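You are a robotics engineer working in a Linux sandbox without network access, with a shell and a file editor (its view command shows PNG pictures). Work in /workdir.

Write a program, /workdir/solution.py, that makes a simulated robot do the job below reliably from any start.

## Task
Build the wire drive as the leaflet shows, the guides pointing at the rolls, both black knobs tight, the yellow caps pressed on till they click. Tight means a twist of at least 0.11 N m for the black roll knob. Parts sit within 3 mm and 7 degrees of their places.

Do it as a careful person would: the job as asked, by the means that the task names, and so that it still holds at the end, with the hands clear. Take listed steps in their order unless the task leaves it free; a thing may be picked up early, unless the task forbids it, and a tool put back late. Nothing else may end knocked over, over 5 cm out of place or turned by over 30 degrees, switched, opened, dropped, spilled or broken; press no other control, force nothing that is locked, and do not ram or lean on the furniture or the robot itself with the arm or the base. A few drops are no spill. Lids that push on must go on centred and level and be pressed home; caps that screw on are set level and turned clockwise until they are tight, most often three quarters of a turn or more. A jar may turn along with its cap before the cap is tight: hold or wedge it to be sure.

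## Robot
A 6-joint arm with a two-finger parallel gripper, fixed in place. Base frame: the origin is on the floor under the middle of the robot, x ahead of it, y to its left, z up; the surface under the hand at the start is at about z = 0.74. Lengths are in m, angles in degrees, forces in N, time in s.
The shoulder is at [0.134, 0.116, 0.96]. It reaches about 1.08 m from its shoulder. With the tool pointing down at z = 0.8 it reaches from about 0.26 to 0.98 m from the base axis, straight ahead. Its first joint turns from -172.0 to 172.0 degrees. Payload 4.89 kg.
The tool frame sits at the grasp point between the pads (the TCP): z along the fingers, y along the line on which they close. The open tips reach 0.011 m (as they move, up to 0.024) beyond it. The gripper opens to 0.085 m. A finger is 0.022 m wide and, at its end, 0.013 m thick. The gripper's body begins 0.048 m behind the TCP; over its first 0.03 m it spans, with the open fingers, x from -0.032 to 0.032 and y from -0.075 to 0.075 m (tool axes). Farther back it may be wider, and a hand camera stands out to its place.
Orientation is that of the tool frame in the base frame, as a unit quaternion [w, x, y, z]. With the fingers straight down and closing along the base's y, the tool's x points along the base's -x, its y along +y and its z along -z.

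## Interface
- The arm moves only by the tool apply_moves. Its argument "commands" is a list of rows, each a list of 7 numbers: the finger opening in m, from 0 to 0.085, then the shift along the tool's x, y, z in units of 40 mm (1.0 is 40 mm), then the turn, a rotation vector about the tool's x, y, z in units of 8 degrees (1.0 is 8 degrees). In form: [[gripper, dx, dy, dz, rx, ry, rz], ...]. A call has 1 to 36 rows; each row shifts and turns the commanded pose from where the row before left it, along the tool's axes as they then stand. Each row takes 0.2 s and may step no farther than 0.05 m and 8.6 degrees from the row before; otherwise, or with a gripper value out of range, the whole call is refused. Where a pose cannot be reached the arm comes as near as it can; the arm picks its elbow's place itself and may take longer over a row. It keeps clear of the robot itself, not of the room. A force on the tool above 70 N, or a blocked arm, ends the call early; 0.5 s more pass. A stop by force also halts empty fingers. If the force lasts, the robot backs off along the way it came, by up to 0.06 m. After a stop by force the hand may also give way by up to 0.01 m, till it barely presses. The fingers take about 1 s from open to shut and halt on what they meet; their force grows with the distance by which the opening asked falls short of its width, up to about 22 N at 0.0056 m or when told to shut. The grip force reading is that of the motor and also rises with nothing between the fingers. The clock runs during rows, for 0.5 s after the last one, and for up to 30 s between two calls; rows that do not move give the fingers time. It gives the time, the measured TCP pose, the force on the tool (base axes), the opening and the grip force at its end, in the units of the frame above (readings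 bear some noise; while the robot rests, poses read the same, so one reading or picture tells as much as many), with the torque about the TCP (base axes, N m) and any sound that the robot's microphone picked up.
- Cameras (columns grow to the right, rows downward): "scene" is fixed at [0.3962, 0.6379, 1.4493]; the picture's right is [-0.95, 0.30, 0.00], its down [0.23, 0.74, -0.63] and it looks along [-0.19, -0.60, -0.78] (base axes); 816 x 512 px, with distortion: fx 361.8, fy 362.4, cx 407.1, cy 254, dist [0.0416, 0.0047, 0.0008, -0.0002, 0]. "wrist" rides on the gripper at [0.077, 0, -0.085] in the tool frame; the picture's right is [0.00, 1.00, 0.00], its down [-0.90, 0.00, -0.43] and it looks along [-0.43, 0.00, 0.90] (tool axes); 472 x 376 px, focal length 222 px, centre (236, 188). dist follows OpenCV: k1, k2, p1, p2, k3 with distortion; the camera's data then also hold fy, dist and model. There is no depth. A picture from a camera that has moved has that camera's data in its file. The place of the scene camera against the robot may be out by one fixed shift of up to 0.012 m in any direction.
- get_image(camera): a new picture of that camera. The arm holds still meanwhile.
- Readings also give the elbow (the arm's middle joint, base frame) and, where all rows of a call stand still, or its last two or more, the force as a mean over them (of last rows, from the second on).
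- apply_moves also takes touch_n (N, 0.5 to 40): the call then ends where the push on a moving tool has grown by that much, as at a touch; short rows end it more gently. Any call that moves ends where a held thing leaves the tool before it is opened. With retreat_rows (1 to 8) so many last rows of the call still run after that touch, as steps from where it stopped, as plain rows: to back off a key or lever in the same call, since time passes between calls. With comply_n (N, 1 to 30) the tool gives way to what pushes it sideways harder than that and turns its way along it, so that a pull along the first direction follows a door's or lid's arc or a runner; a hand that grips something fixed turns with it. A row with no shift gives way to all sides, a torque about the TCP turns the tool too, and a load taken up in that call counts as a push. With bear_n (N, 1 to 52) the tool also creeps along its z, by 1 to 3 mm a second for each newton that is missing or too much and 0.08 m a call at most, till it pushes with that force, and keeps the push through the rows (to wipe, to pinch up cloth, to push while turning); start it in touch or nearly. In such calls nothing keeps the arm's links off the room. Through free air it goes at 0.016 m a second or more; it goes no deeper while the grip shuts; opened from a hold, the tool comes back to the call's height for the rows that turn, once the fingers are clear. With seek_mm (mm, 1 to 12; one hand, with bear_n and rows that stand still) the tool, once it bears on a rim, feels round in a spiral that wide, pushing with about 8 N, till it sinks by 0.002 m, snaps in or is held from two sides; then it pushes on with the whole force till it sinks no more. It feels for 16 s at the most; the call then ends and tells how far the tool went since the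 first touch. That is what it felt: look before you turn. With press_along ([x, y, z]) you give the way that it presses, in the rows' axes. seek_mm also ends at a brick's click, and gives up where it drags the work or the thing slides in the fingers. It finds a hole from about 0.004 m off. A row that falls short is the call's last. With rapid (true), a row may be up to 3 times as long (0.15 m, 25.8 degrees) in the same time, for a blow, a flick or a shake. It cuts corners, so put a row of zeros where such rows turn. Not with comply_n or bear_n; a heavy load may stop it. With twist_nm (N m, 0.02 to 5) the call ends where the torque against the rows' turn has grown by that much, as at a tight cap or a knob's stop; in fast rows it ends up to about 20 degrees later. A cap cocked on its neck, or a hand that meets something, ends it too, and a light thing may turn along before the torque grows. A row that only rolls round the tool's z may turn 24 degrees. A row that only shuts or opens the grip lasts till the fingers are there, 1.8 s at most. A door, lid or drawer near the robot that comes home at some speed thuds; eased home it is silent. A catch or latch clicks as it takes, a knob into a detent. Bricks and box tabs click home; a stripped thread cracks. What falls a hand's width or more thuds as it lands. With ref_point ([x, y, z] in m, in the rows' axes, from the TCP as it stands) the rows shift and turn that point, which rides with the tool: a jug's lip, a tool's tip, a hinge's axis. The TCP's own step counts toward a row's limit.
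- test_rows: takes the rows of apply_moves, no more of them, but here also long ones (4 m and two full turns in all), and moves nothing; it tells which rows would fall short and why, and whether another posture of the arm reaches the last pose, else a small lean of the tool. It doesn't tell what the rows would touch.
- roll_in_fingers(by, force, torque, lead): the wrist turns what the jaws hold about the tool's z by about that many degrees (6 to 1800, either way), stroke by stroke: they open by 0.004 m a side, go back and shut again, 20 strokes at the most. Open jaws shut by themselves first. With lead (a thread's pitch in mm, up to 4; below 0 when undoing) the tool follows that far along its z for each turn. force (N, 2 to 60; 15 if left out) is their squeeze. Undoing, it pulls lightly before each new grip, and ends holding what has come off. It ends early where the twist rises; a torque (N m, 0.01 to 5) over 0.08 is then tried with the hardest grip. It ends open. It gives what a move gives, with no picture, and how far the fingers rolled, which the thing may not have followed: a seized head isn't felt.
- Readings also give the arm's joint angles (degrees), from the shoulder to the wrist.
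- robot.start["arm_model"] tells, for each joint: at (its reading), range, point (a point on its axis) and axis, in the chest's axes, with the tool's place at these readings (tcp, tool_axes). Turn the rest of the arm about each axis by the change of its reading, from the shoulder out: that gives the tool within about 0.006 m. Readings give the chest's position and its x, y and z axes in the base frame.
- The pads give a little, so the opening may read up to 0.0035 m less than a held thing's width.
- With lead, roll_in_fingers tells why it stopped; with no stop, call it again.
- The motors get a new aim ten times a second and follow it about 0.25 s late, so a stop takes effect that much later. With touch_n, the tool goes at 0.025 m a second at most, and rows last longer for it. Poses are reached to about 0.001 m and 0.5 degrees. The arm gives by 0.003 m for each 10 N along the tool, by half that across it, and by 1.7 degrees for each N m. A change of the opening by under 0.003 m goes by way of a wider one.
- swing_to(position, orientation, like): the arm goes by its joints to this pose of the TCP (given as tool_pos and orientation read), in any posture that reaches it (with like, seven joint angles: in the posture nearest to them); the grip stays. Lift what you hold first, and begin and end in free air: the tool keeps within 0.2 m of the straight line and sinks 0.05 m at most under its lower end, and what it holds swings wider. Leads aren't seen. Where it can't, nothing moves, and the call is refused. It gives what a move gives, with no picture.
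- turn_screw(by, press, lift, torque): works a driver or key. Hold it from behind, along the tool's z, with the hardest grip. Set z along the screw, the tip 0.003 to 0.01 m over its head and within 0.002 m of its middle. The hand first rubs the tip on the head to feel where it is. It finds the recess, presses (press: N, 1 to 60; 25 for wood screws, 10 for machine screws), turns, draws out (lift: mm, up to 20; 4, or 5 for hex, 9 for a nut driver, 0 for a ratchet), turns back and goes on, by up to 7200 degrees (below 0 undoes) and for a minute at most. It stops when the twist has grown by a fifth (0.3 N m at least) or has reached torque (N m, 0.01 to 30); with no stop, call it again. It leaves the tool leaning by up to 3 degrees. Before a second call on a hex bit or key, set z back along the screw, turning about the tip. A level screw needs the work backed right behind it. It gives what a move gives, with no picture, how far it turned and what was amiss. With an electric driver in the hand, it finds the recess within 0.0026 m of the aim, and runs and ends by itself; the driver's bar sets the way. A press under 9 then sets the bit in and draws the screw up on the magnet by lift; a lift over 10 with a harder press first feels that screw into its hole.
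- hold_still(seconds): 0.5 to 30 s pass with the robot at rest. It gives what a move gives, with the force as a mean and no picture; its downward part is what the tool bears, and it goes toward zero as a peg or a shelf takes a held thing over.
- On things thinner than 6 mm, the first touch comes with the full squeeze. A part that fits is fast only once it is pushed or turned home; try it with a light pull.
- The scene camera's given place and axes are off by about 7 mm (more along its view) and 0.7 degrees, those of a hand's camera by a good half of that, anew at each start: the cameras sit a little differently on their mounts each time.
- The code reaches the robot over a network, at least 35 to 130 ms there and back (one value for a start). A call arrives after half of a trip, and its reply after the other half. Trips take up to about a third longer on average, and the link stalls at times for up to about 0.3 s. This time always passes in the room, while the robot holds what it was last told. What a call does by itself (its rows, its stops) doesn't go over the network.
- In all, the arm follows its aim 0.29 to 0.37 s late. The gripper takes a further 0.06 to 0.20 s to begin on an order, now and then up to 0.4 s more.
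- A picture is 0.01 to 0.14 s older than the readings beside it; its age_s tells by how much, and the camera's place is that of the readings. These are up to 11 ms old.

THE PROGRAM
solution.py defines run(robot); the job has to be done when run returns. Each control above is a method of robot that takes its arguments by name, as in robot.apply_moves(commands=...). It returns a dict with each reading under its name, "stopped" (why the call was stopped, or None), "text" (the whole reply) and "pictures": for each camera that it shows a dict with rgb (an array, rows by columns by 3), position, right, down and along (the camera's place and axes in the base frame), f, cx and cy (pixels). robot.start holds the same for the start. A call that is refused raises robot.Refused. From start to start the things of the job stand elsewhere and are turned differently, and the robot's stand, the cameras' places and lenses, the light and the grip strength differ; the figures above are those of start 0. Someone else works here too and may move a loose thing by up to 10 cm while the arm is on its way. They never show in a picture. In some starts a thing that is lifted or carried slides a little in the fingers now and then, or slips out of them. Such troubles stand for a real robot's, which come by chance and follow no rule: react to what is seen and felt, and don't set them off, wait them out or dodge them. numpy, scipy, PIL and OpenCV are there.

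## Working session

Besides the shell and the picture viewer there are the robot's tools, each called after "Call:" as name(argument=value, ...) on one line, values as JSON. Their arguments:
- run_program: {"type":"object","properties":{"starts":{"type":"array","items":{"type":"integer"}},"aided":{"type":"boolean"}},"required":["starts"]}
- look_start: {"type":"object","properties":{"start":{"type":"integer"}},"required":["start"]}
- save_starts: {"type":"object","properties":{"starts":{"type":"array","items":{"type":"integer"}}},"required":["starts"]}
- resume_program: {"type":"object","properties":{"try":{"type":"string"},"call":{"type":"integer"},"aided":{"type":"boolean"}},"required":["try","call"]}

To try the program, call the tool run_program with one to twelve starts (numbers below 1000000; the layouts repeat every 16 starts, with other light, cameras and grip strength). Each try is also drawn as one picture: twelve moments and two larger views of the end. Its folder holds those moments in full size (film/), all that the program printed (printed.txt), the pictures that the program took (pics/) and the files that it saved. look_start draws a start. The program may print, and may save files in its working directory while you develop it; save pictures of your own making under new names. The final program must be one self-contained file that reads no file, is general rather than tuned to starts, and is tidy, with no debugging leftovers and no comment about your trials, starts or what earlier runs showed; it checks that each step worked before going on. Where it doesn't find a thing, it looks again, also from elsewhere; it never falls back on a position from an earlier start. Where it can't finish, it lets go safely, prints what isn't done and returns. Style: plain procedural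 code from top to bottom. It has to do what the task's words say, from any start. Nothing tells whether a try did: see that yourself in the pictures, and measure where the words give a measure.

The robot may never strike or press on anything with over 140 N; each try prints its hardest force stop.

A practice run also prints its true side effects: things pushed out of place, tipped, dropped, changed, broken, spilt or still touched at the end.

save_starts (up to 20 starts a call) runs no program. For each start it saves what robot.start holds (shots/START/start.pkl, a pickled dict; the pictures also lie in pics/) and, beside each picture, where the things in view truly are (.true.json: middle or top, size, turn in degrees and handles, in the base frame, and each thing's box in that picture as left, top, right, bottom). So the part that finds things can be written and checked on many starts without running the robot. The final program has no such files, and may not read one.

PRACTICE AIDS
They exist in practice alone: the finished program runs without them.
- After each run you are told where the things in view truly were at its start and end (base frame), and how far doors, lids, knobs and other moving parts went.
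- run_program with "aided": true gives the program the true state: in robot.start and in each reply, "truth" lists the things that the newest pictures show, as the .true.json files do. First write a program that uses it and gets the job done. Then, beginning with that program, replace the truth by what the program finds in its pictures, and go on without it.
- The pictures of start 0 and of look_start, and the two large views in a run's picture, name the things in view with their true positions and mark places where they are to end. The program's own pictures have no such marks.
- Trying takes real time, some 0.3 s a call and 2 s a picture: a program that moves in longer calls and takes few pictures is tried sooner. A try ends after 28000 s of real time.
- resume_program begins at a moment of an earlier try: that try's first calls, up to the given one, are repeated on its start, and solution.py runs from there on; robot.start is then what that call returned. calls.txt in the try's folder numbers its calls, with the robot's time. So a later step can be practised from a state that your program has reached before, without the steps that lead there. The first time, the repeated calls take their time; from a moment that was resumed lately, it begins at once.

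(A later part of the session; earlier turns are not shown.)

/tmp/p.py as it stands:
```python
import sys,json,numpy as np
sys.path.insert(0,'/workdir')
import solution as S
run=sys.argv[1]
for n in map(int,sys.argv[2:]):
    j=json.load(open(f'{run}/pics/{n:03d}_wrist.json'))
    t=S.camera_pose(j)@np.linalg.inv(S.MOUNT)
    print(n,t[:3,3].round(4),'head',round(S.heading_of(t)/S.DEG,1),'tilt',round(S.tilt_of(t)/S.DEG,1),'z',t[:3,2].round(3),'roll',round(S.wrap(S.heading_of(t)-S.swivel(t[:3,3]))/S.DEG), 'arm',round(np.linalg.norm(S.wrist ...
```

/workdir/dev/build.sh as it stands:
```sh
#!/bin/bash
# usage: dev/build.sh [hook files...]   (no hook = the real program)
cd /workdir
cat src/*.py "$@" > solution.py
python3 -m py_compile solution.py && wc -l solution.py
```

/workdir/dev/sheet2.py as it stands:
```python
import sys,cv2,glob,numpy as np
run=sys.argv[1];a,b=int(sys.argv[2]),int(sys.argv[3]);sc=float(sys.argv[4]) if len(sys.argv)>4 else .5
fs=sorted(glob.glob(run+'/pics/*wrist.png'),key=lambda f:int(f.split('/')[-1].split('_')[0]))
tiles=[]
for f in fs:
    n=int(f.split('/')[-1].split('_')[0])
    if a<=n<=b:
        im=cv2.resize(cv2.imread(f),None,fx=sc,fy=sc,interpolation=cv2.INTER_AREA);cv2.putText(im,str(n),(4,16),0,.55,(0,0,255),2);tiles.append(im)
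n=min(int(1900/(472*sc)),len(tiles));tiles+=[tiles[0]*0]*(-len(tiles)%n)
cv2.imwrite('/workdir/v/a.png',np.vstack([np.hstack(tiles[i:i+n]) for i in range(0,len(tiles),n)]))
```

```bash
cd /workdir; grep -B9 -A3 'green arm does not seem' runs/036_start238/log.txt | cut -c1-210; echo; grep -B8 -A3 'roll did not go' runs/036_start243/log.txt | cut -c1-210; echo; grep -h "twist_nm" runs/036_*/log.txt | cut -c40-170; grep -h ' drive ' runs/036_*/log.txt
```

```text
1112.0 #354 DONE red arm cpu 160
1118.8 #356 inspect green arm [143. 173.] f0.70 s0.60 c0.01 v1.00 q10.8 -> green arm [143. 173.] f0.77 s0.66 c0.01 v1.00 q12.9 true-est(tool) [1.3 0.5 0.6] dyaw 0 tilt=0
1118.8 #356   grip final lean0 t0 w14 o28 m15
1126.4 #358   follow True true-est(tool) [-0.8 -1.5  0.6] dyaw 0 tilt=0
1134.7 #363   hold slid 0.5 turned 0.4 s0.51 op15.7 true-est(tool) [-0.3 -1.5 -0.3] dyaw 0 tilt=0
1139.7 #366   hold slid 0.6 turned 0.4 s0.46 op15.7 true-est(tool) [ 0.1 -1.6  1.3] dyaw -0 tilt=0
1145.5 #371       apply_moves {'touch_n': 4} uv [60. 60. 37.] op 0.0157 F [-0.1, 0.6, 0.9] stopped in row 6: the force on the tool changed by as much as was asked; the commanded pose now lies on the row's line,
1149.2 #372   lowered [-1.1 -0.4  0.9 -0.3  0.8 -0.1]
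1152.5 #375   SEAT green arm False s0.52 mm4.9 [ 2.1 -0.6 -3.8 -0.1] true-est(tool) [ 0.4 -1.2  0.4] dyaw -0 tilt=0
1152.5 #375 !! fit_part the green arm does not seem to be in its seat 
1179.3 #387   STRAY green arm True False [47. 46. 19.] s0.57 sc0.00 lean0 true-est(tool) [ 0.4 -1.  -0.4] dyaw -0 tilt=0
1203.8 #389 DONE green arm cpu 186
1208.2 #391 inspect tensioner [166.  80.] f0.57 s0.49 c0.00 v0.99 q9.8 -> tensioner [166.  80.] f0.56 s0.51 c0.00 v1.00 q9.3 true-est(tool) [ 0.5 -0.2  0.8] dyaw -1 tilt=0

 423.5 #181 inspect roll [-410.   17.] f0.69 s0.84 c0.00 v1.00 q14.1 -> roll [-409.   17.] f0.60 s0.74 c0.00 v1.00 q14.0 true-est(tool) [-1.  -0.5 -0.1] dyaw 0 tilt=0
 423.5 #181   grip final lean0 t0 w37 o51 m17
 435.2 #183   follow True true-est(tool) [-0.2 -0.8 -0.3] dyaw 0 tilt=0
 446.4 #190   hold slid 0.2 turned 0.4 s0.52 op35.9 true-est(tool) [-0.4  0.1 -0.3] dyaw 0 tilt=0
 452.7 #193   hold slid 1.7 turned 0.3 s0.73 op35.6 true-est(tool) [-0.9  1.2  1.2] dyaw 0 tilt=0
 457.2 #197       apply_moves {'touch_n': 4} uv [-34.  -0.  38.] op 0.0356 F [0.0, -0.1, 0.6] stopped in row 6: the force on the tool changed by as much as was asked; the commanded pose now lies on the row's li
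 459.3 #198       apply_moves {'bear_n': 8, 'seek_mm': 3} uv [-33.  -0.  38.] op 0.0356 F [-1.3, 0.4, 0.4] the tool went since the first touch: [0.0009, -0.0011, -0.0001] | stopped in row 3: it sank and bears a
 465.5 #199       apply_moves {'bear_n': 8, 'seek_mm': 3} uv [-35.   0.  38.] op 0.0356 F [0.4, -0.7, 1.0] the tool went since the first touch: [-0.0005, 0.0018, -0.0001] | stopped in row 3: it sank and bears a
 470.6 #199 !! lower_into the roll did not go into its seat 
 475.3 #202       apply_moves {'touch_n': 3} uv [-202.    1.  -44.] op 0.0356 F [0.6, 0.2, 0.6] stopped in row 7: the force on the tool changed by as much as was asked; the commanded pose now lies on the row's 
 481.0 #204   put down [-200.    1.  -65.]
 504.1 #214   EXAM roll True True [-201.    1.  -66.] s0.74 sc0.00 lean0 true-est(tool) [-0.6  0.  -0.2] dyaw 0 tilt=0

m': 0.15} uv [-31.  -1.  57.] op 0.0247 F [0.1, -0.3, 0.4] stopped in row 3: the torque grew by the amount asked; the commanded pos
m': 0.15} uv [33. -1. 57.] op 0.0251 F [0.3, -0.6, 0.0] stopped in row 3: the torque grew by the amount asked; the commanded pose i
m': 0.15} uv [-32.  -0.  57.] op 0.0253 F [-0.1, 0.4, 0.0] stopped in row 3: the torque grew by the amount asked; the commanded pos
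m': 0.15} uv [32.  1. 58.] op 0.0249 F [1.0, -0.2, 1.1] stopped in row 3: the torque grew by the amount asked; the commanded pose i
m': 0.15} uv [-33.  -0.  56.] op 0.0251 F [-0.4, 0.2, 0.6] stopped in row 3: the torque grew by the amount asked; the commanded pos
m': 0.15} uv [-33.  -0.  56.] op 0.0252 F [0.4, -0.1, 0.8] stopped in row 3: the torque grew by the amount asked; the commanded pos
m': 0.15} uv [30. -1. 56.] op 0.0246 F [-0.9, 0.3, -1.1] stopped in row 3: the torque grew by the amount asked; the commanded pose 
m': 0.15} uv [-31.  -2.  57.] op 0.0246 F [0.8, -0.3, -0.6] stopped in row 3: the torque grew by the amount asked; the commanded po
m': 0.15} uv [32. -1. 55.] op 0.0248 F [-0.3, 0.7, -0.1] stopped in row 3: the torque grew by the amount asked; the commanded pose 
m': 0.15} uv [-32.  -1.  57.] op 0.0254 F [0.0, 0.5, -0.2] stopped in row 3: the torque grew by the amount asked; the commanded pos
m': 0.15} uv [32. -0. 57.] op 0.0253 F [0.3, 0.9, -0.3] stopped in row 3: the torque grew by the amount asked; the commanded pose i
m': 0.15} uv [-33.  -1.  57.] op 0.0252 F [0.4, 0.6, 0.1] stopped in row 3: the torque grew by the amount asked; the commanded pose
m': 0.15} uv [31. -1. 58.] op 0.025 F [0.4, -0.6, 0.1] stopped in row 3: the torque grew by the amount asked; the commanded pose is
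  42.6 #14 drive [ 0.567  -0.1837  0.812 ] -135.11
  41.5 #14 drive [0.3603 0.4587 0.8117] -44.87
  43.2 #14 drive [0.531  0.0191 0.8126] -90.05
  42.6 #14 drive [0.397  0.5657 0.812 ] -44.46
  41.0 #14 drive [ 0.5661 -0.1846  0.8122] -135.08
  43.0 #14 drive [0.5031 0.5305 0.812 ] -45.01
```

```bash
cd /workdir; dev/build.sh; awk 'length>120' solution.py; diff keep/v033.py solution.py; cp solution.py keep/v037.py; cp -r src keep/src037
```

```text
1723 solution.py
354a355,360
> def lens_shift(tool, shot):
>     """How far the wrist camera's given place lies ahead of MOUNT along its view, beyond the readings' own error."""
>     offset = (inv(tool) @ camera_pose(shot))[2, 3] - MOUNT[2, 3]
>     return (offset - np.clip(offset, -0.0005, 0.0005)) / MOUNT[2, 2]
> 
> 
357a364
>     picture.given = picture.given @ nudge(z=-job.lens_shift)
601c608
<     job.aim = job.at
---
>     job.aim, job.lens_shift = job.at, lens_shift(job.at, robot.start["pictures"]["wrist"])
```

Call:
run_program(starts=[244,245,246,247,248,249,250,251,252,253,254,255], aided=false)

```text
start 244: the program ran to its end; ended at 1500 s after 532 calls; force stops 0; side effects: none; picture: runs/037_start244/film.png
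truly, at the start (base frame, m): small pinion middle [0.447, -0.255, 0.75], turned 49.0 degrees; guide block middle [0.763, -0.232, 0.756], turned 59.0 degrees; blue inlet guide middle [0.654, -0.151, 0.747], turned -29.0 degrees; brass outlet guide middle [0.633, -0.457, 0.747], turned 90.0 degrees; large gear middle [0.657, 0.059, 0.751], turned 153.0 degrees; feed roll middle [0.47, 0.119, 0.746], turned -44.0 degrees; red pressure arm middle [0.545, -0.118, 0.749], turned -49.0 degrees; orange tensioner middle [0.752, -0.465, 0.747], turned 85.0 degrees; large gear middle [0.466, -0.492, 0.751], turned 152.0 degrees; feed roll middle [0.442, -0.725, 0.746], turned 16.0 degrees; green pressure arm middle [0.804, -0.741, 0.749], turned 3.0 degrees; orange tensioner middle [0.76, -0.657, 0.747], turned -20.0 degrees; black roll knob middle [0.49, 0.003, 0.749], turned -71.0 degrees; yellow pivot cap middle [0.586, -0.009, 0.747], turned -173.0 degrees; black roll knob middle [0.632, -0.684, 0.749], turned 44.0 degrees; yellow pivot cap middle [0.495, -0.663, 0.747], turned 75.0 degrees
truly, at the end (base frame, m): small pinion middle [0.509, -0.33, 0.822], turned 9.0 degrees; guide block middle [0.548, -0.33, 0.828], turned 90.0 degrees; blue inlet guide middle [0.549, -0.246, 0.828], turned 89.0 degrees; brass outlet guide middle [0.548, -0.414, 0.828], turned -90.0 degrees; large gear middle [0.53, -0.362, 0.823], turned 78.0 degrees; feed roll middle [0.529, -0.298, 0.828], turned -135.0 degrees; red pressure arm middle [0.576, -0.283, 0.832], turned -89.0 degrees; orange tensioner middle [0.624, -0.261, 0.83], turned 0.0 degrees; large gear middle [0.53, -0.298, 0.823], turned 126.0 degrees; feed roll middle [0.53, -0.362, 0.828], turned 5.0 degrees; green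 pressure arm middle [0.575, -0.377, 0.832], turned -92.0 degrees; orange tensioner middle [0.624, -0.4, 0.83], turned 0.0 degrees; black roll knob middle [0.53, -0.298, 0.844], turned -95.0 degrees; yellow pivot cap middle [0.594, -0.346, 0.846], turned 104.0 degrees; black roll knob middle [0.53, -0.362, 0.844], turned 30.0 degrees; yellow pivot cap middle [0.594, -0.314, 0.846], turned -15.0 degrees
Setback: the arm was stopped on its way: stopped in row 9: the held thing left the tool; the commanded pose is now the measured one
Setback: the arm was stopped on its way: stopped in row 14: the held thing left the tool; the commanded pose is now the measured one
The wire drive is built.

start 245: the program ran to its end; ended at 1217 s after 463 calls; force stops 0; side effects: none; picture: runs/037_start245/film.png
truly, at the start (base frame, m): small pinion middle [0.125, 0.887, 0.75], turned 60.0 degrees; guide block middle [-0.005, 0.676, 0.756], turned 85.0 degrees; blue inlet guide middle [0.399, 0.727, 0.747], turned 145.0 degrees; brass outlet guide middle [0.574, 0.453, 0.747], turned -163.0 degrees; large gear middle [-0.065, 0.775, 0.751], turned 99.0 degrees; feed roll middle [0.17, 0.676, 0.746], turned 109.0 degrees; red pressure arm middle [0.281, 0.779, 0.749], turned -44.0 degrees; orange tensioner middle [0.508, 0.473, 0.747], turned -147.0 degrees; large gear middle [0.355, 0.343, 0.751], turned -83.0 degrees; feed roll middle [0.591, 0.247, 0.746], turned 156.0 degrees; green pressure arm middle [0.617, 0.117, 0.749], turned -178.0 degrees; orange tensioner middle [0.598, 0.349, 0.747], turned -78.0 degrees; black roll knob middle [0.103, 0.624, 0.749], turned 124.0 degrees; yellow pivot cap middle [0.198, 0.611, 0.747], turned 55.0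 degrees; black roll knob middle [0.501, 0.23, 0.749], turned 175.0 degrees; yellow pivot cap middle [0.724, 0.183, 0.747], turned -112.0 degrees
truly, at the end (base frame, m): small pinion middle [0.31, 0.48, 0.822], turned 24.0 degrees; guide block middle [0.338, 0.508, 0.828], turned 135.0 degrees; blue inlet guide middle [0.279, 0.568, 0.828], turned 135.0 degrees; brass outlet guide middle [0.397, 0.448, 0.828], turned -45.0 degrees; large gear middle [0.303, 0.517, 0.823], turned 125.0 degrees; feed roll middle [0.348, 0.472, 0.828], turned 19.0 degrees; red pressure arm middle [0.324, 0.56, 0.832], turned -44.0 degrees; orange tensioner middle [0.442, 0.512, 0.83], turned 45.0 degrees; large gear middle [0.348, 0.472, 0.823], turned -155.0 degrees; feed roll middle [0.303, 0.517, 0.828], turned -90.0 degrees; green pressure arm middle [0.39, 0.494, 0.832], turned -47.0 degrees; orange tensioner middle [0.342, 0.612, 0.83], turned 45.0 degrees; black roll knob middle [0.303, 0.518, 0.844], turned 73.0 degrees; yellow pivot cap middle [0.359, 0.552, 0.846], turned 141.0 degrees; black roll knob middle [0.348, 0.472, 0.844], turned -117.0 degrees; yellow pivot cap middle [0.382, 0.529, 0.846], turned -5.0 degrees
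Setback: the brass guide has slid in the fingers
Setback: the red arm did not go into its seat
The wire drive is built.

start 246: the program ran to its end; ended at 1321 s after 490 calls; force stops 0; side effects: none; picture: runs/037_start246/film.png
truly, at the start (base frame, m): small pinion middle [0.217, 0.8, 0.75], turned -169.0 degrees; guide block middle [0.408, 0.753, 0.756], turned 132.0 degrees; blue inlet guide middle [0.357, 0.793, 0.747], turned 114.0 degrees; brass outlet guide middle [0.722, 0.509, 0.747], turned -159.0 degrees; large gear middle [0.337, 0.882, 0.751], turned -176.0 degrees; feed roll middle [0.19, 0.667, 0.746], turned -34.0 degrees; red pressure arm middle [0.511, 0.697, 0.749], turned 61.0 degrees; orange tensioner middle [0.741, 0.357, 0.747], turned 8.0 degrees; large gear middle [0.682, 0.446, 0.751], turned 40.0 degrees; feed roll middle [0.578, 0.281, 0.746], turned -16.0 degrees; green pressure arm middle [0.474, 0.401, 0.749], turned 81.0 degrees; orange tensioner middle [0.663, 0.227, 0.747], turned -152.0 degrees; black roll knob middle [0.178, 0.852, 0.749], turned 119.0 degrees; yellow pivot cap middle [0.256, 0.881, 0.747], turned -127.0 degrees; black roll knob middle [0.599, 0.437, 0.749], turned 26.0 degrees; yellow pivot cap middle [0.76, 0.284, 0.747], turned -54.0 degrees
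truly, at the end (base frame, m): small pinion middle [0.381, 0.55, 0.822], turned 147.0 degrees; guide block middle [0.409, 0.579, 0.828], turned 135.0 degrees; blue inlet guide middle [0.35, 0.639, 0.828], turned 135.0 degrees; brass outlet guide middle [0.468, 0.519, 0.828], turned -46.0 degrees; large gear middle [0.419, 0.543, 0.823], turned 73.0 degrees; feed roll middle [0.373, 0.587, 0.828], turned -59.0 degrees; red pressure arm middle [0.395, 0.631, 0.832], turned -44.0 degrees; orange tensioner middle [0.413, 0.682, 0.83], turned 45.0 degrees; large gear middle [0.373, 0.588, 0.823], turned 132.0 degrees; feed roll middle [0.419, 0.544, 0.828], turned 7.0 degrees; green pressure arm middle [0.461, 0.565, 0.832], turned -47.0 degrees; orange tensioner middle [0.512, 0.584, 0.83], turned 45.0 degrees; black roll knob middle [0.373, 0.588, 0.844], turned 81.0 degrees; yellow pivot cap middle [0.43, 0.622, 0.846], turned -152.0 degrees; black roll knob middle [0.419, 0.543, 0.844], turned 87.0 degrees; yellow pivot cap middle [0.452, 0.6, 0.846], turned -125.0 degrees
Setback: the arm was stopped on its way: stopped in row 3: the held thing left the tool; the commanded pose is now the measured one
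Setback: the arm was stopped on its way: stopped in row 16: the held thing left the tool; the commanded pose is now the measured one
The wire drive is built.

start 247: the program ran to its end; ended at 1388 s after 492 calls; force stops 0; side effects: none; picture: runs/037_start247/film.png
truly, at the start (base frame, m): small pinion middle [0.221, 0.673, 0.75], turned 168.0 degrees; guide block middle [0.299, 0.776, 0.756], turned 37.0 degrees; blue inlet guide middle [0.517, 0.81, 0.747], turned -85.0 degrees; brass outlet guide middle [0.651, 0.527, 0.747], turned 112.0 degrees; large gear middle [0.286, 0.56, 0.751], turned 45.0 degrees; feed roll middle [0.232, 0.803, 0.746], turned 33.0 degrees; red pressure arm middle [0.414, 0.715, 0.749], turned 108.0 degrees; orange tensioner middle [0.534, 0.657, 0.747], turned 44.0 degrees; large gear middle [0.525, 0.403, 0.751], turned -152.0 degrees; feed roll middle [0.622, 0.232, 0.746], turned 177.0 degrees; green pressure arm middle [0.875, 0.307, 0.749], turned -171.0 degrees; orange tensioner middle [0.575, 0.465, 0.747], turned -66.0 degrees; black roll knob middle [0.109, 0.769, 0.749], turned -66.0 degrees; yellow pivot cap middle [0.351, 0.76, 0.747], turned -158.0 degrees; black roll knob middle [0.635, 0.383, 0.749], turned -146.0 degrees; yellow pivot cap middle [0.717, 0.504, 0.747], turned -123.0 degrees
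truly, at the end (base frame, m): small pinion middle [0.416, 0.516, 0.822], turned 144.0 degrees; guide block middle [0.444, 0.543, 0.828], turned -45.0 degrees; blue inlet guide middle [0.385, 0.603, 0.828], turned 136.0 degrees; brass outlet guide middle [0.504, 0.484, 0.828], turned -45.0 degrees; large gear middle [0.409, 0.553, 0.823], turned 131.0 degrees; feed roll middle [0.454, 0.508, 0.828], turned 142.0 degrees; red pressure arm middle [0.43, 0.595, 0.832], turned -43.0 degrees; orange tensioner middle [0.547, 0.548, 0.83], turned 45.0 degrees; large gear middle [0.454, 0.508, 0.823], turned -152.0 degrees; feed roll middle [0.408, 0.552, 0.828], turned -69.0 degrees; green pressure arm middle [0.497, 0.53, 0.832], turned -46.0 degrees; orange tensioner middle [0.448, 0.647, 0.83], turned 45.0 degrees; black roll knob middle [0.409, 0.553, 0.844], turned -124.0 degrees; yellow pivot cap middle [0.465, 0.587, 0.846], turned -171.0 degrees; black roll knob middle [0.454, 0.508, 0.844], turned -86.0 degrees; yellow pivot cap middle [0.488, 0.564, 0.846], turned -158.0 degrees
Setback: the roll did not go into its seat
Setback: the arm was stopped on its way: stopped in row 8: the held thing left the tool; the commanded pose is now the measured one
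Setback: the arm was stopped on its way: stopped in row 8: the held thing left the tool; the commanded pose is now the measured one
Setback: the arm was stopped on its way: stopped in row 7: the held thing left the tool; the commanded pose is now the measured one
The wire drive is built.

start 248: the program ran to its end; ended at 1440 s after 523 calls; force stops 0; side effects: none; picture: runs/037_start248/film.png
truly, at the start (base frame, m): small pinion middle [0.802, -0.516, 0.75], turned -67.0 degrees; guide block middle [0.831, -0.287, 0.756], turned 38.0 degrees; blue inlet guide middle [0.774, -0.419, 0.747], turned 23.0 degrees; brass outlet guide middle [0.596, -0.833, 0.747], turned -119.0 degrees; large gear middle [0.965, -0.366, 0.751], turned -16.0 degrees; feed roll middle [0.882, -0.075, 0.746], turned -37.0 degrees; red pressure arm middle [0.639, -0.298, 0.749], turned -121.0 degrees; orange tensioner middle [0.544, -0.579, 0.747], turned 48.0 degrees; large gear middle [0.54, -0.709, 0.751], turned 64.0 degrees; feed roll middle [0.374, -0.603, 0.746], turned 131.0 degrees; green pressure arm middle [0.457, -0.53, 0.749], turned -11.0 degrees; orange tensioner middle [0.461, -0.777, 0.747], turned -18.0 degrees; black roll knob middle [0.729, -0.186, 0.749], turned 101.0 degrees; yellow pivot cap middle [0.891, -0.242, 0.747], turned -143.0 degrees; black roll knob middle [0.318, -0.707, 0.749], turned -64.0 degrees; yellow pivot cap middle [0.22, -0.704, 0.747], turned -85.0 degrees
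truly, at the end (base frame, m): small pinion middle [0.586, -0.416, 0.822], turned 168.0 degrees; guide block middle [0.615, -0.444, 0.828], turned 45.0 degrees; blue inlet guide middle [0.673, -0.385, 0.828], turned 45.0 degrees; brass outlet guide middle [0.555, -0.503, 0.828], turned -135.0 degrees; large gear middle [0.578, -0.454, 0.823], turned 116.0 degrees; feed roll middle [0.578, -0.454, 0.828], turned -140.0 degrees; red pressure arm middle [0.667, -0.431, 0.832], turned -134.0 degrees; orange tensioner middle [0.718, -0.448, 0.83], turned -45.0 degrees; large gear middle [0.623, -0.409, 0.823], turned 36.0 degrees; feed roll middle [0.623, -0.409, 0.828], turned -140.0 degrees; green pressure arm middle [0.601, -0.497, 0.832], turned -136.0 degrees; orange tensioner middle [0.619, -0.547, 0.83], turned -44.0 degrees; black roll knob middle [0.624, -0.409, 0.844], turned 65.0 degrees; yellow pivot cap middle [0.635, -0.488, 0.846], turned -166.0 degrees; black roll knob middle [0.578, -0.454, 0.844], turned 5.0 degrees; yellow pivot cap middle [0.658, -0.465, 0.846], turned -42.0 degrees
Setback: the pinion is no longer where it was seen
Setback: the arm was stopped on its way: stopped in row 2: the held thing left the tool; the commanded pose is now the measured one
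Setback: the fingers met something beside the red arm
Setback: the arm was stopped on its way: stopped in row 2: the held thing left the tool; the commanded pose is now the measured one
The wire drive is built.

start 249: the program ran to its end; ended at 1343 s after 482 calls; force stops 0; side effects: none; picture: runs/037_start249/film.png
truly, at the start (base frame, m): guide block middle [0.836, 0.188, 0.756], turned -135.0 degrees; blue inlet guide middle [0.851, -0.072, 0.747], turned 42.0 degrees; brass outlet guide middle [0.641, -0.346, 0.747], turned 93.0 degrees; large gear middle [0.806, -0.27, 0.751], turned -46.0 degrees; feed roll middle [0.743, -0.009, 0.746], turned -125.0 degrees; red pressure arm middle [0.777, -0.131, 0.749], turned 2.0 degrees; orange tensioner middle [0.378, -0.476, 0.747], turned 0.0 degrees; large gear middle [0.396, -0.329, 0.751], turned -136.0 degrees; feed roll middle [0.28, -0.388, 0.746], turned -124.0 degrees; green pressure arm middle [0.511, -0.363, 0.749], turned 107.0 degrees; orange tensioner middle [0.415, -0.22, 0.747], turned -51.0 degrees; black roll knob middle [0.71, 0.072, 0.749], turned 171.0 degrees; yellow pivot cap middle [0.972, 0.055, 0.747], turned -30.0 degrees; black roll knob middle [0.278, -0.49, 0.749], turned -178.0 degrees; yellow pivot cap middle [0.502, -0.484, 0.747], turned -21.0 degrees
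truly, at the end (base frame, m): small pinion middle [0.551, -0.169, 0.822], turned -82.0 degrees; guide block middle [0.578, -0.197, 0.828], turned -135.0 degrees; blue inlet guide middle [0.639, -0.138, 0.828], turned 45.0 degrees; brass outlet guide middle [0.519, -0.256, 0.828], turned -136.0 degrees; large gear middle [0.588, -0.161, 0.823], turned 17.0 degrees; feed roll middle [0.543, -0.208, 0.828], turned -70.0 degrees; red pressure arm middle [0.631, -0.184, 0.832], turned -134.0 degrees; orange tensioner middle [0.583, -0.3, 0.83], turned -45.0 degrees; large gear middle [0.543, -0.207, 0.823], turned -28.0 degrees; feed roll middle [0.588, -0.16, 0.828], turned -20.0 degrees; green pressure arm middle [0.565, -0.249, 0.832], turned -137.0 degrees; orange tensioner middle [0.682, -0.201, 0.83], turned -45.0 degrees; black roll knob middle [0.588, -0.161, 0.844], turned 120.0 degrees; yellow pivot cap middle [0.6, -0.24, 0.846], turned -11.0 degrees; black roll knob middle [0.543, -0.206, 0.844], turned -127.0 degrees; yellow pivot cap middle [0.622, -0.218, 0.846], turned 3.0 degrees
Setback: the arm was stopped on its way: stopped in row 3: the held thing left the tool; the commanded pose is now the measured one
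Setback: the fingers did not shut on the knob
Setback: the arm was stopped on its way: stopped in row 10: the held thing left the tool; the commanded pose is now the measured one
The wire drive is built.

start 250: the program ran to its end; ended at 1135 s after 417 calls; force stops 0; side effects: none; picture: runs/037_start250/film.png
truly, at the start (base frame, m): small pinion middle [0.203, 0.509, 0.75], turned -14.0 degrees; guide block middle [0.351, 0.804, 0.756], turned 94.0 degrees; blue inlet guide middle [0.232, 0.658, 0.747], turned -111.0 degrees; brass outlet guide middle [0.633, 0.346, 0.747], turned 149.0 degrees; large gear middle [0.165, 0.575, 0.751], turned 152.0 degrees; feed roll middle [0.096, 0.641, 0.746], turned 130.0 degrees; red pressure arm middle [0.526, 0.559, 0.749], turned -20.0 degrees; orange tensioner middle [0.35, 0.312, 0.747], turned -19.0 degrees; large gear middle [0.444, 0.32, 0.751], turned 15.0 degrees; feed roll middle [0.58, 0.264, 0.746], turned 158.0 degrees; green pressure arm middle [0.555, 0.454, 0.749], turned -128.0 degrees; orange tensioner middle [0.709, 0.392, 0.747], turned 52.0 degrees; black roll knob middle [0.062, 0.776, 0.749], turned 144.0 degrees; yellow pivot cap middle [0.197, 0.882, 0.747], turned -37.0 degrees; black roll knob middle [0.524, 0.18, 0.749], turned 99.0 degrees; yellow pivot cap middle [0.636, 0.091, 0.747], turned -152.0 degrees
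truly, at the end (base frame, m): small pinion middle [0.345, 0.445, 0.822], turned -10.0 degrees; guide block middle [0.374, 0.473, 0.828], turned 135.0 degrees; blue inlet guide middle [0.315, 0.532, 0.828], turned 134.0 degrees; brass outlet guide middle [0.432, 0.413, 0.828], turned -45.0 degrees; large gear middle [0.338, 0.482, 0.823], turned -154.0 degrees; feed roll middle [0.338, 0.481, 0.828], turned 175.0 degrees; red pressure arm middle [0.36, 0.524, 0.832], turned -43.0 degrees; orange tensioner middle [0.378, 0.576, 0.83], turned 45.0 degrees; large gear middle [0.384, 0.437, 0.823], turned 10.0 degrees; feed roll middle [0.384, 0.437, 0.828], turned 123.0 degrees; green pressure arm middle [0.426, 0.459, 0.832], turned -46.0 degrees; orange tensioner middle [0.477, 0.477, 0.83], turned 45.0 degrees; black roll knob middle [0.383, 0.437, 0.844], turned 156.0 degrees; yellow pivot cap middle [0.417, 0.494, 0.846], turned 8.0 degrees; black roll knob middle [0.338, 0.482, 0.844], turned 111.0 degrees; yellow pivot cap middle [0.394, 0.516, 0.846], turned -107.0 degrees
Setback: the pinion has slid in the fingers
The wire drive is built.

start 251: the program ran to its end; ended at 1163 s after 434 calls; force stops 0; side effects: none; picture: runs/037_start251/film.png
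truly, at the start (base frame, m): small pinion middle [0.351, 0.686, 0.75], turned -118.0 degrees; guide block middle [0.307, 0.494, 0.756], turned 106.0 degrees; blue inlet guide middle [0.477, 0.591, 0.747], turned -141.0 degrees; brass outlet guide middle [0.645, 0.351, 0.747], turned 170.0 degrees; large gear middle [0.287, 0.419, 0.751], turned -114.0 degrees; feed roll middle [0.204, 0.585, 0.746], turned 125.0 degrees; red pressure arm middle [0.165, 0.753, 0.749], turned 36.0 degrees; orange tensioner middle [0.575, 0.506, 0.747], turned -158.0 degrees; large gear middle [0.818, 0.372, 0.751], turned -179.0 degrees; feed roll middle [0.621, 0.182, 0.746], turned -140.0 degrees; green pressure arm middle [0.551, 0.286, 0.749], turned -114.0 degrees; orange tensioner middle [0.811, 0.177, 0.747], turned -106.0 degrees; black roll knob middle [0.43, 0.607, 0.749], turned -74.0 degrees; yellow pivot cap middle [0.27, 0.551, 0.747], turned 122.0 degrees; black roll knob middle [0.599, 0.105, 0.749], turned -121.0 degrees; yellow pivot cap middle [0.739, 0.299, 0.747], turned -71.0 degrees
truly, at the end (base frame, m): small pinion middle [0.416, 0.374, 0.822], turned -144.0 degrees; guide block middle [0.444, 0.402, 0.828], turned 135.0 degrees; blue inlet guide middle [0.385, 0.461, 0.828], turned 135.0 degrees; brass outlet guide middle [0.504, 0.342, 0.828], turned -45.0 degrees; large gear middle [0.409, 0.411, 0.823], turned 163.0 degrees; feed roll middle [0.409, 0.412, 0.828], turned 30.0 degrees; red pressure arm middle [0.431, 0.453, 0.832], turned -43.0 degrees; orange tensioner middle [0.449, 0.505, 0.83], turned 45.0 degrees; large gear middle [0.454, 0.367, 0.823], turned 111.0 degrees; feed roll middle [0.453, 0.367, 0.828], turned 176.0 degrees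; green pressure arm middle [0.497, 0.389, 0.832], turned -46.0 degrees; orange tensioner middle [0.547, 0.407, 0.83], turned 45.0 degrees; black roll knob middle [0.409, 0.412, 0.844], turned -103.0 degrees; yellow pivot cap middle [0.465, 0.445, 0.846], turned 98.0 degrees; black roll knob middle [0.454, 0.366, 0.844], turned -39.0 degrees; yellow pivot cap middle [0.488, 0.423, 0.846], turned -74.0 degrees
Setback: the brass guide has slid in the fingers
Setback: the red arm did not go into its seat
The wire drive is built.

start 252: the program ran to its end; ended at 1394 s after 509 calls; force stops 0; side effects: none; picture: runs/037_start252/film.png
truly, at the start (base frame, m): small pinion middle [0.744, 0.347, 0.75], turned 16.0 degrees; guide block middle [0.669, 0.387, 0.756], turned -114.0 degrees; blue inlet guide middle [0.834, 0.353, 0.747], turned 72.0 degrees; brass outlet guide middle [0.895, -0.116, 0.747], turned -165.0 degrees; large gear middle [0.841, 0.469, 0.751], turned 25.0 degrees; feed roll middle [0.72, 0.514, 0.746], turned 39.0 degrees; red pressure arm middle [0.93, 0.12, 0.749], turned 35.0 degrees; orange tensioner middle [0.907, -0.025, 0.747], turned 106.0 degrees; large gear middle [0.701, -0.057, 0.751], turned 111.0 degrees; feed roll middle [0.674, -0.189, 0.746], turned -36.0 degrees; green pressure arm middle [0.799, -0.134, 0.749], turned -104.0 degrees; orange tensioner middle [0.848, 0.027, 0.747], turned -95.0 degrees; black roll knob middle [0.794, 0.62, 0.749], turned -160.0 degrees; yellow pivot cap middle [0.704, 0.591, 0.747], turned 78.0 degrees; black roll knob middle [0.795, -0.289, 0.749], turned 146.0 degrees; yellow pivot cap middle [0.897, -0.196, 0.747], turned 39.0 degrees
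truly, at the end (base frame, m): small pinion middle [0.709, 0.17, 0.822], turned 107.0 degrees; guide block middle [0.749, 0.17, 0.828], turned -90.0 degrees; blue inlet guide middle [0.748, 0.253, 0.828], turned 90.0 degrees; brass outlet guide middle [0.748, 0.086, 0.828], turned -90.0 degrees; large gear middle [0.73, 0.138, 0.823], turned -81.0 degrees; feed roll middle [0.73, 0.201, 0.828], turned 90.0 degrees; red pressure arm middle [0.776, 0.217, 0.832], turned -89.0 degrees; orange tensioner middle [0.825, 0.239, 0.83], turned 0.0 degrees; large gear middle [0.73, 0.201, 0.823], turned -139.0 degrees; feed roll middle [0.73, 0.138, 0.828], turned -6.0 degrees; green pressure arm middle [0.776, 0.124, 0.832], turned -92.0 degrees; orange tensioner middle [0.824, 0.1, 0.83], turned 0.0 degrees; black roll knob middle [0.73, 0.138, 0.844], turned -156.0 degrees; yellow pivot cap middle [0.794, 0.186, 0.846], turned 109.0 degrees; black roll knob middle [0.73, 0.202, 0.844], turned 154.0 degrees; yellow pivot cap middle [0.794, 0.154, 0.846], turned 103.0 degrees
Setback: the arm was stopped on its way: stopped in row 2: the held thing left the tool; the commanded pose is now the measured one
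Setback: the block did not go into its seat
Setback: the fingers did not shut on the gear
Setback: the arm was stopped on its way: stopped in row 2: the held thing left the tool; the commanded pose is now the measured one
The wire drive is built.

start 253: the program ran to its end; ended at 1412 s after 503 calls; force stops 0; side effects: none; picture: runs/037_start253/film.png
truly, at the start (base frame, m): small pinion middle [0.184, 0.495, 0.75], turned 167.0 degrees; guide block middle [0.174, 0.654, 0.756], turned 139.0 degrees; blue inlet guide middle [0.281, 0.741, 0.747], turned 121.0 degrees; brass outlet guide middle [0.526, 0.463, 0.747], turned 77.0 degrees; large gear middle [0.25, 0.84, 0.751], turned -39.0 degrees; feed roll middle [-0.059, 0.673, 0.746], turned 83.0 degrees; red pressure arm middle [0.086, 0.62, 0.749], turned -77.0 degrees; orange tensioner middle [0.584, 0.2, 0.747], turned 42.0 degrees; large gear middle [0.515, 0.368, 0.751], turned -52.0 degrees; feed roll middle [0.467, 0.148, 0.746], turned -41.0 degrees; green pressure arm middle [0.436, 0.267, 0.749], turned -103.0 degrees; orange tensioner middle [0.644, 0.258, 0.747], turned -88.0 degrees; black roll knob middle [0.038, 0.786, 0.749], turned -9.0 degrees; yellow pivot cap middle [0.221, 0.678, 0.747], turned 110.0 degrees; black roll knob middle [0.555, 0.258, 0.749], turned -16.0 degrees; yellow pivot cap middle [0.6, 0.403, 0.747], turned 39.0 degrees
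truly, at the end (base frame, m): small pinion middle [0.31, 0.409, 0.822], turned -141.0 degrees; guide block middle [0.338, 0.438, 0.828], turned 135.0 degrees; blue inlet guide middle [0.279, 0.497, 0.828], turned 135.0 degrees; brass outlet guide middle [0.397, 0.378, 0.828], turned -45.0 degrees; large gear middle [0.348, 0.402, 0.823], turned -132.0 degrees; feed roll middle [0.348, 0.402, 0.828], turned -159.0 degrees; red pressure arm middle [0.325, 0.49, 0.832], turned -44.0 degrees; orange tensioner middle [0.343, 0.54, 0.83], turned 45.0 degrees; large gear middle [0.302, 0.447, 0.823], turned 45.0 degrees; feed roll middle [0.302, 0.446, 0.828], turned 82.0 degrees; green pressure arm middle [0.391, 0.423, 0.832], turned -46.0 degrees; orange tensioner middle [0.442, 0.442, 0.83], turned 45.0 degrees; black roll knob middle [0.348, 0.402, 0.844], turned -9.0 degrees; yellow pivot cap middle [0.359, 0.481, 0.846], turned 83.0 degrees; black roll knob middle [0.303, 0.447, 0.844], turned -3.0 degrees; yellow pivot cap middle [0.382, 0.458, 0.846], turned -177.0 degrees
Setback: the arm was stopped on its way: stopped in row 1: the held thing left the tool; the commanded pose is now the measured one
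Setback: the tensioner does not seem to be in its seat
Setback: the arm was stopped on its way: stopped in row 1: the held thing left the tool; the commanded pose is now the measured one
The wire drive is built.

start 254: the program ran to its end; ended at 1133 s after 409 calls; force stops 0; side effects: none; picture: runs/037_start254/film.png
truly, at the start (base frame, m): small pinion middle [0.462, 0.126, 0.75], turned -32.0 degrees; guide block middle [0.443, 0.298, 0.756], turned -177.0 degrees; blue inlet guide middle [0.713, 0.222, 0.747], turned -26.0 degrees; brass outlet guide middle [0.642, -0.326, 0.747], turned -148.0 degrees; large gear middle [0.719, 0.351, 0.751], turned -58.0 degrees; feed roll middle [0.54, 0.22, 0.746], turned -79.0 degrees; red pressure arm middle [0.712, 0.075, 0.749], turned -103.0 degrees; orange tensioner middle [0.717, -0.409, 0.747], turned -67.0 degrees; large gear middle [0.507, -0.125, 0.751], turned 143.0 degrees; feed roll middle [0.507, -0.387, 0.746], turned 103.0 degrees; green pressure arm middle [0.703, -0.123, 0.749], turned -145.0 degrees; orange tensioner middle [0.609, -0.147, 0.747], turned 112.0 degrees; black roll knob middle [0.542, 0.273, 0.749], turned -10.0 degrees; yellow pivot cap middle [0.589, 0.333, 0.747], turned -95.0 degrees; black roll knob middle [0.551, -0.293, 0.749], turned -122.0 degrees; yellow pivot cap middle [0.631, -0.206, 0.747], turned 7.0 degrees
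truly, at the end (base frame, m): small pinion middle [0.509, 0.02, 0.822], turned -12.0 degrees; guide block middle [0.549, 0.02, 0.828], turned 90.0 degrees; blue inlet guide middle [0.548, 0.103, 0.828], turned 90.0 degrees; brass outlet guide middle [0.549, -0.064, 0.828], turned -90.0 degrees; large gear middle [0.53, 0.051, 0.823], turned -157.0 degrees; feed roll middle [0.53, -0.012, 0.828], turned 149.0 degrees; red pressure arm middle [0.575, 0.067, 0.832], turned -89.0 degrees; orange tensioner middle [0.625, 0.09, 0.83], turned -1.0 degrees; large gear middle [0.53, -0.012, 0.823], turned 152.0 degrees; feed roll middle [0.53, 0.051, 0.828], turned 62.0 degrees; green pressure arm middle [0.575, -0.026, 0.832], turned -92.0 degrees; orange tensioner middle [0.624, -0.05, 0.83], turned 0.0 degrees; black roll knob middle [0.53, -0.012, 0.844], turned 9.0 degrees; yellow pivot cap middle [0.594, 0.004, 0.846], turned -123.0 degrees; black roll knob middle [0.53, 0.052, 0.844], turned -105.0 degrees; yellow pivot cap middle [0.594, 0.036, 0.846], turned 26.0 degrees
Setback: the arm was stopped on its way: stopped in row 7: the held thing left the tool; the commanded pose is now the measured one
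The wire drive is built.

start 255: the program ran to its end; ended at 1099 s after 380 calls; force stops 0; side effects: none; picture: runs/037_start255/film.png
truly, at the start (base frame, m): small pinion middle [0.346, 0.289, 0.75], turned 14.0 degrees; guide block middle [0.242, 0.614, 0.756], turned -140.0 degrees; blue inlet guide middle [0.349, 0.69, 0.747], turned -36.0 degrees; brass outlet guide middle [0.671, 0.315, 0.747], turned 69.0 degrees; large gear middle [0.263, 0.437, 0.751], turned -51.0 degrees; feed roll middle [0.075, 0.567, 0.746], turned 19.0 degrees; red pressure arm middle [0.48, 0.571, 0.749], turned -69.0 degrees; orange tensioner middle [0.796, 0.292, 0.747], turned 78.0 degrees; large gear middle [0.684, 0.024, 0.751], turned -116.0 degrees; feed roll middle [0.573, 0.242, 0.746], turned 176.0 degrees; green pressure arm middle [0.61, 0.488, 0.749], turned -32.0 degrees; orange tensioner middle [0.745, 0.068, 0.747], turned -32.0 degrees; black roll knob middle [0.161, 0.59, 0.749], turned 51.0 degrees; yellow pivot cap middle [0.129, 0.618, 0.747], turned -131.0 degrees; black roll knob middle [0.58, 0.13, 0.749], turned -29.0 degrees; yellow pivot cap middle [0.87, 0.177, 0.747], turned -109.0 degrees
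truly, at the end (base frame, m): small pinion middle [0.381, 0.339, 0.822], turned -11.0 degrees; guide block middle [0.409, 0.367, 0.828], turned 135.0 degrees; blue inlet guide middle [0.35, 0.425, 0.828], turned 135.0 degrees; brass outlet guide middle [0.468, 0.308, 0.828], turned -45.0 degrees; large gear middle [0.419, 0.331, 0.823], turned -179.0 degrees; feed roll middle [0.418, 0.332, 0.828], turned -71.0 degrees; red pressure arm middle [0.395, 0.418, 0.832], turned -43.0 degrees; orange tensioner middle [0.512, 0.371, 0.83], turned 45.0 degrees; large gear middle [0.373, 0.376, 0.823], turned -153.0 degrees; feed roll middle [0.373, 0.376, 0.828], turned 130.0 degrees; green pressure arm middle [0.462, 0.353, 0.832], turned -46.0 degrees; orange tensioner middle [0.413, 0.47, 0.83], turned 45.0 degrees; black roll knob middle [0.373, 0.376, 0.844], turned -16.0 degrees; yellow pivot cap middle [0.43, 0.41, 0.846], turned -157.0 degrees; black roll knob middle [0.419, 0.331, 0.844], turned 54.0 degrees; yellow pivot cap middle [0.453, 0.387, 0.846], turned -152.0 degrees
The wire drive is built.
```

```bash
cd /workdir; cmp solution.py keep/v037.py && echo same; cat runs/037_*/printed.txt | cut -c1-60 | sed 's/row [0-9]*//' | sort | uniq -c; for s in 244 245 246 247 248 249 250 251 252 253 254 255; do echo -n "$s:$(grep -c hold_still runs/037_start$s/calls.txt) "; done; echo; grep -n 'hold_still' runs/037_start248/calls.txt; python - <<'E'
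import cv2,glob,numpy as np
t=[]
for s in range(244,256):
    fs=sorted(glob.glob(f'runs/037_start{s}/pics/*wrist.png'),key=lambda f:int(f.split('/')[-1].split('_')[0]))
    im=cv2.imread(fs[-3])[40:300,60:412];cv2.putText(im,str(s),(4,16),0,.55,(0,0,255),2);t.append(im)
cv2.imwrite('v/b.png',np.vstack([np.hstack(t[i:i+4]) for i in (0,4,8)]))
E
python dev/sheet2.py runs/037_start248 395 450 0.6
```

```text
same
      3 Setback: the arm was stopped on its way: stopped in : 
     13 Setback: the arm was stopped on its way: stopped in : t
      1 Setback: the block did not go into its seat
      2 Setback: the brass guide has slid in the fingers
      1 Setback: the fingers did not shut on the gear
      1 Setback: the fingers did not shut on the knob
      1 Setback: the fingers met something beside the red arm
      1 Setback: the pinion has slid in the fingers
      1 Setback: the pinion is no longer where it was seen
      2 Setback: the red arm did not go into its seat
      1 Setback: the roll did not go into its seat
      1 Setback: the tensioner does not seem to be in its seat
     12 The wire drive is built.
244:2 245:3 246:2 247:2 248:2 249:2 250:2 251:2 252:4 253:2 254:2 255:2 
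285:285 789.2 s hold_still
314:314 988.5 s hold_still
```

View /workdir/v/b.png

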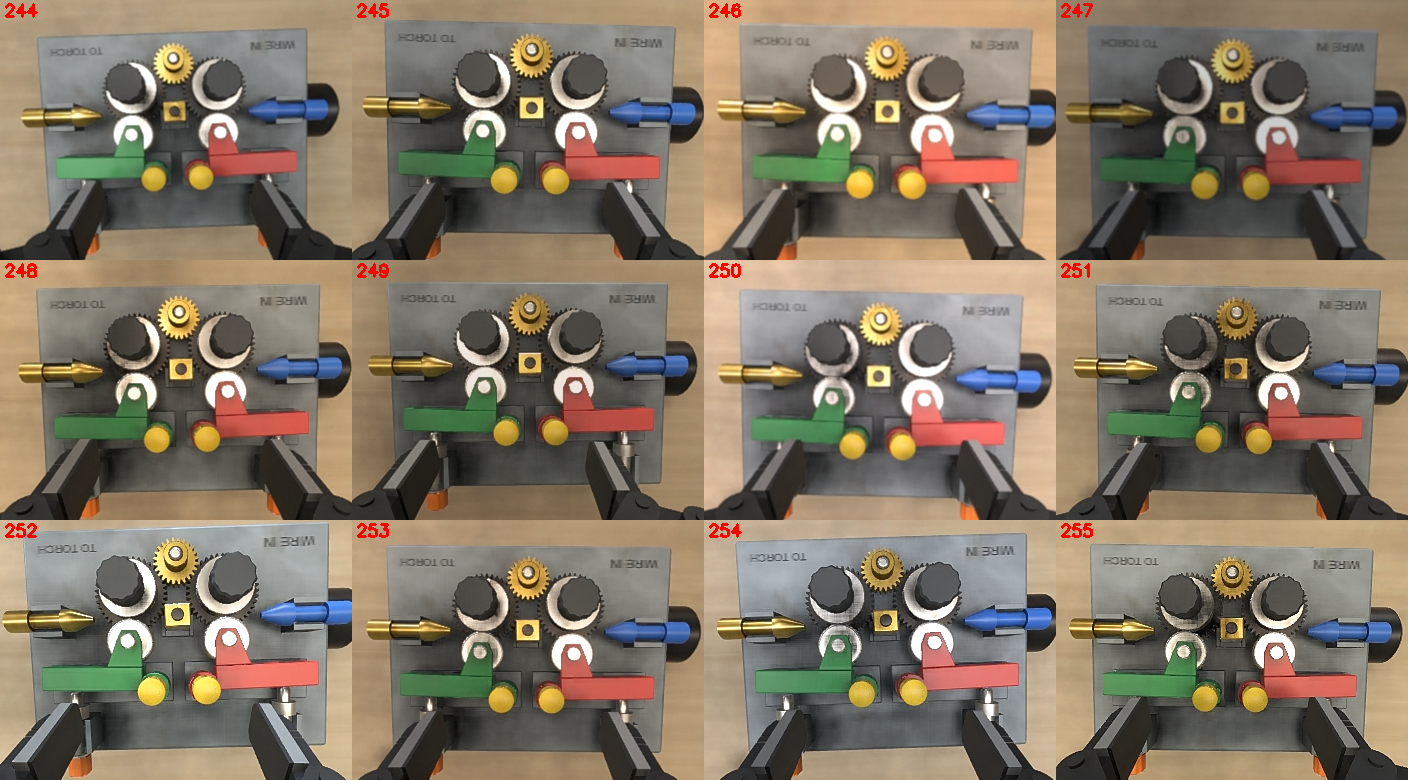

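View /workdir/v/a.png

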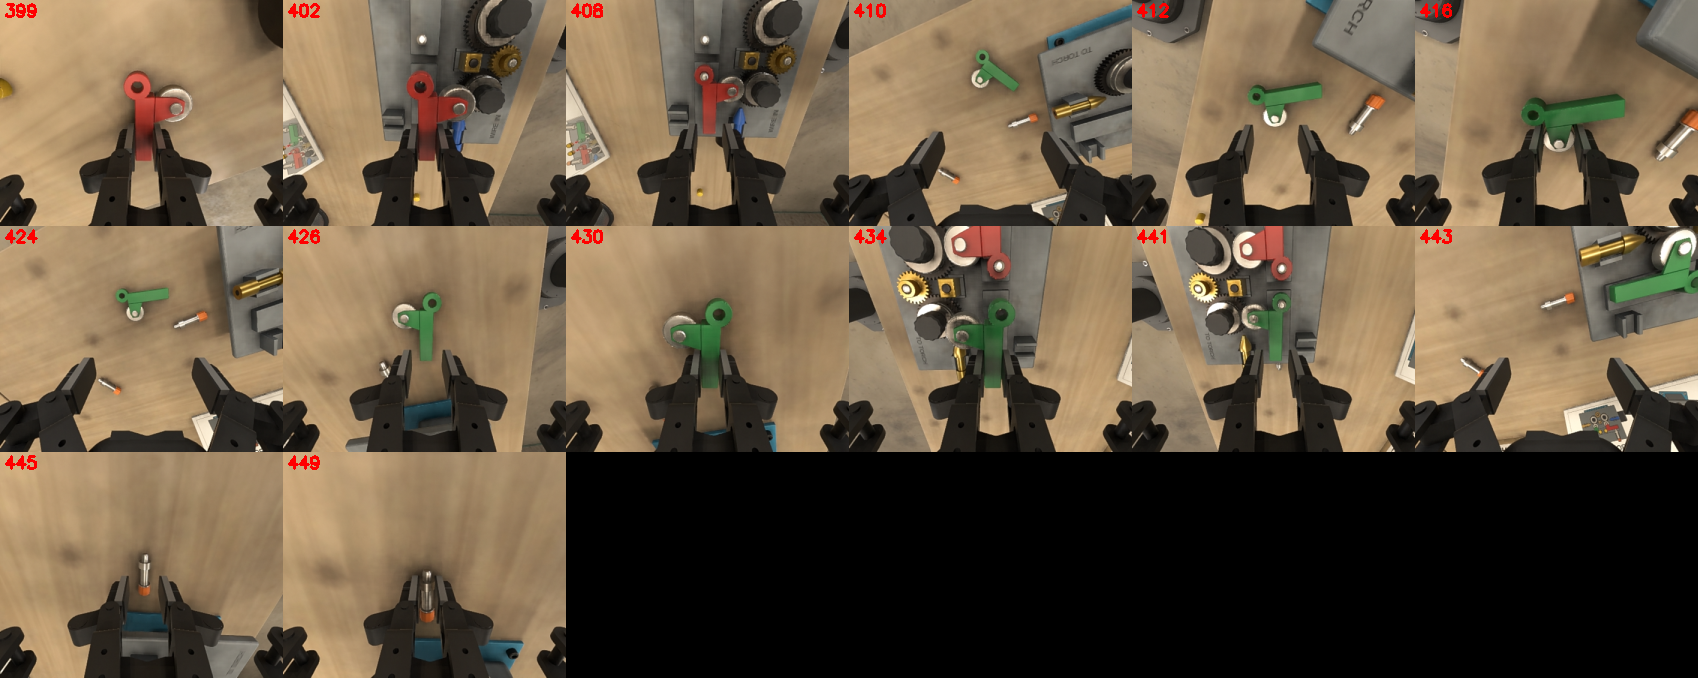

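```bash
cd /workdir; python dev/sheet2.py runs/037_start248 318 398 0.6; ls runs/037_start248/pics | grep png | awk -F_ '$1>=318&&$1<=398{printf "%d ",$1}' | xargs python /tmp/p.py runs/037_start248 | cut -c1-62
```

```text
335 [ 0.3252 -0.7408  0.8859] head -79.7 tilt 0.2 z [ 0.002 -0
337 [ 0.3208 -0.7103  0.8208] head -79.7 tilt 0.3 z [ 0.002 -0
344 [ 0.3167 -0.7077  0.7739] head -80.2 tilt -0.0 z [-0.005 -
347 [ 0.577  -0.4543  0.8836] head -14.9 tilt -0.3 z [-0.004  
366 [ 0.6602 -0.3164  0.8862] head -38.5 tilt 0.2 z [ 0.001 -0
368 [ 0.6538 -0.2896  0.8129] head 59.6 tilt 0.2 z [ 0.003  0.
378 [ 0.6601 -0.3184  0.8868] head -39.2 tilt 0.1 z [ 0.    -0
380 [ 0.6581 -0.2875  0.821 ] head -120.6 tilt 0.0 z [ 0.001 -
384 [ 0.6582 -0.2871  0.7747] head -121.1 tilt -0.0 z [ 0.001 
391 [ 0.7808 -0.2637  0.8858] head -30.0 tilt 0.4 z [ 0.004 -0
393 [ 0.7617 -0.2308  0.8119] head 103.9 tilt -0.1 z [ 0.005 -
```

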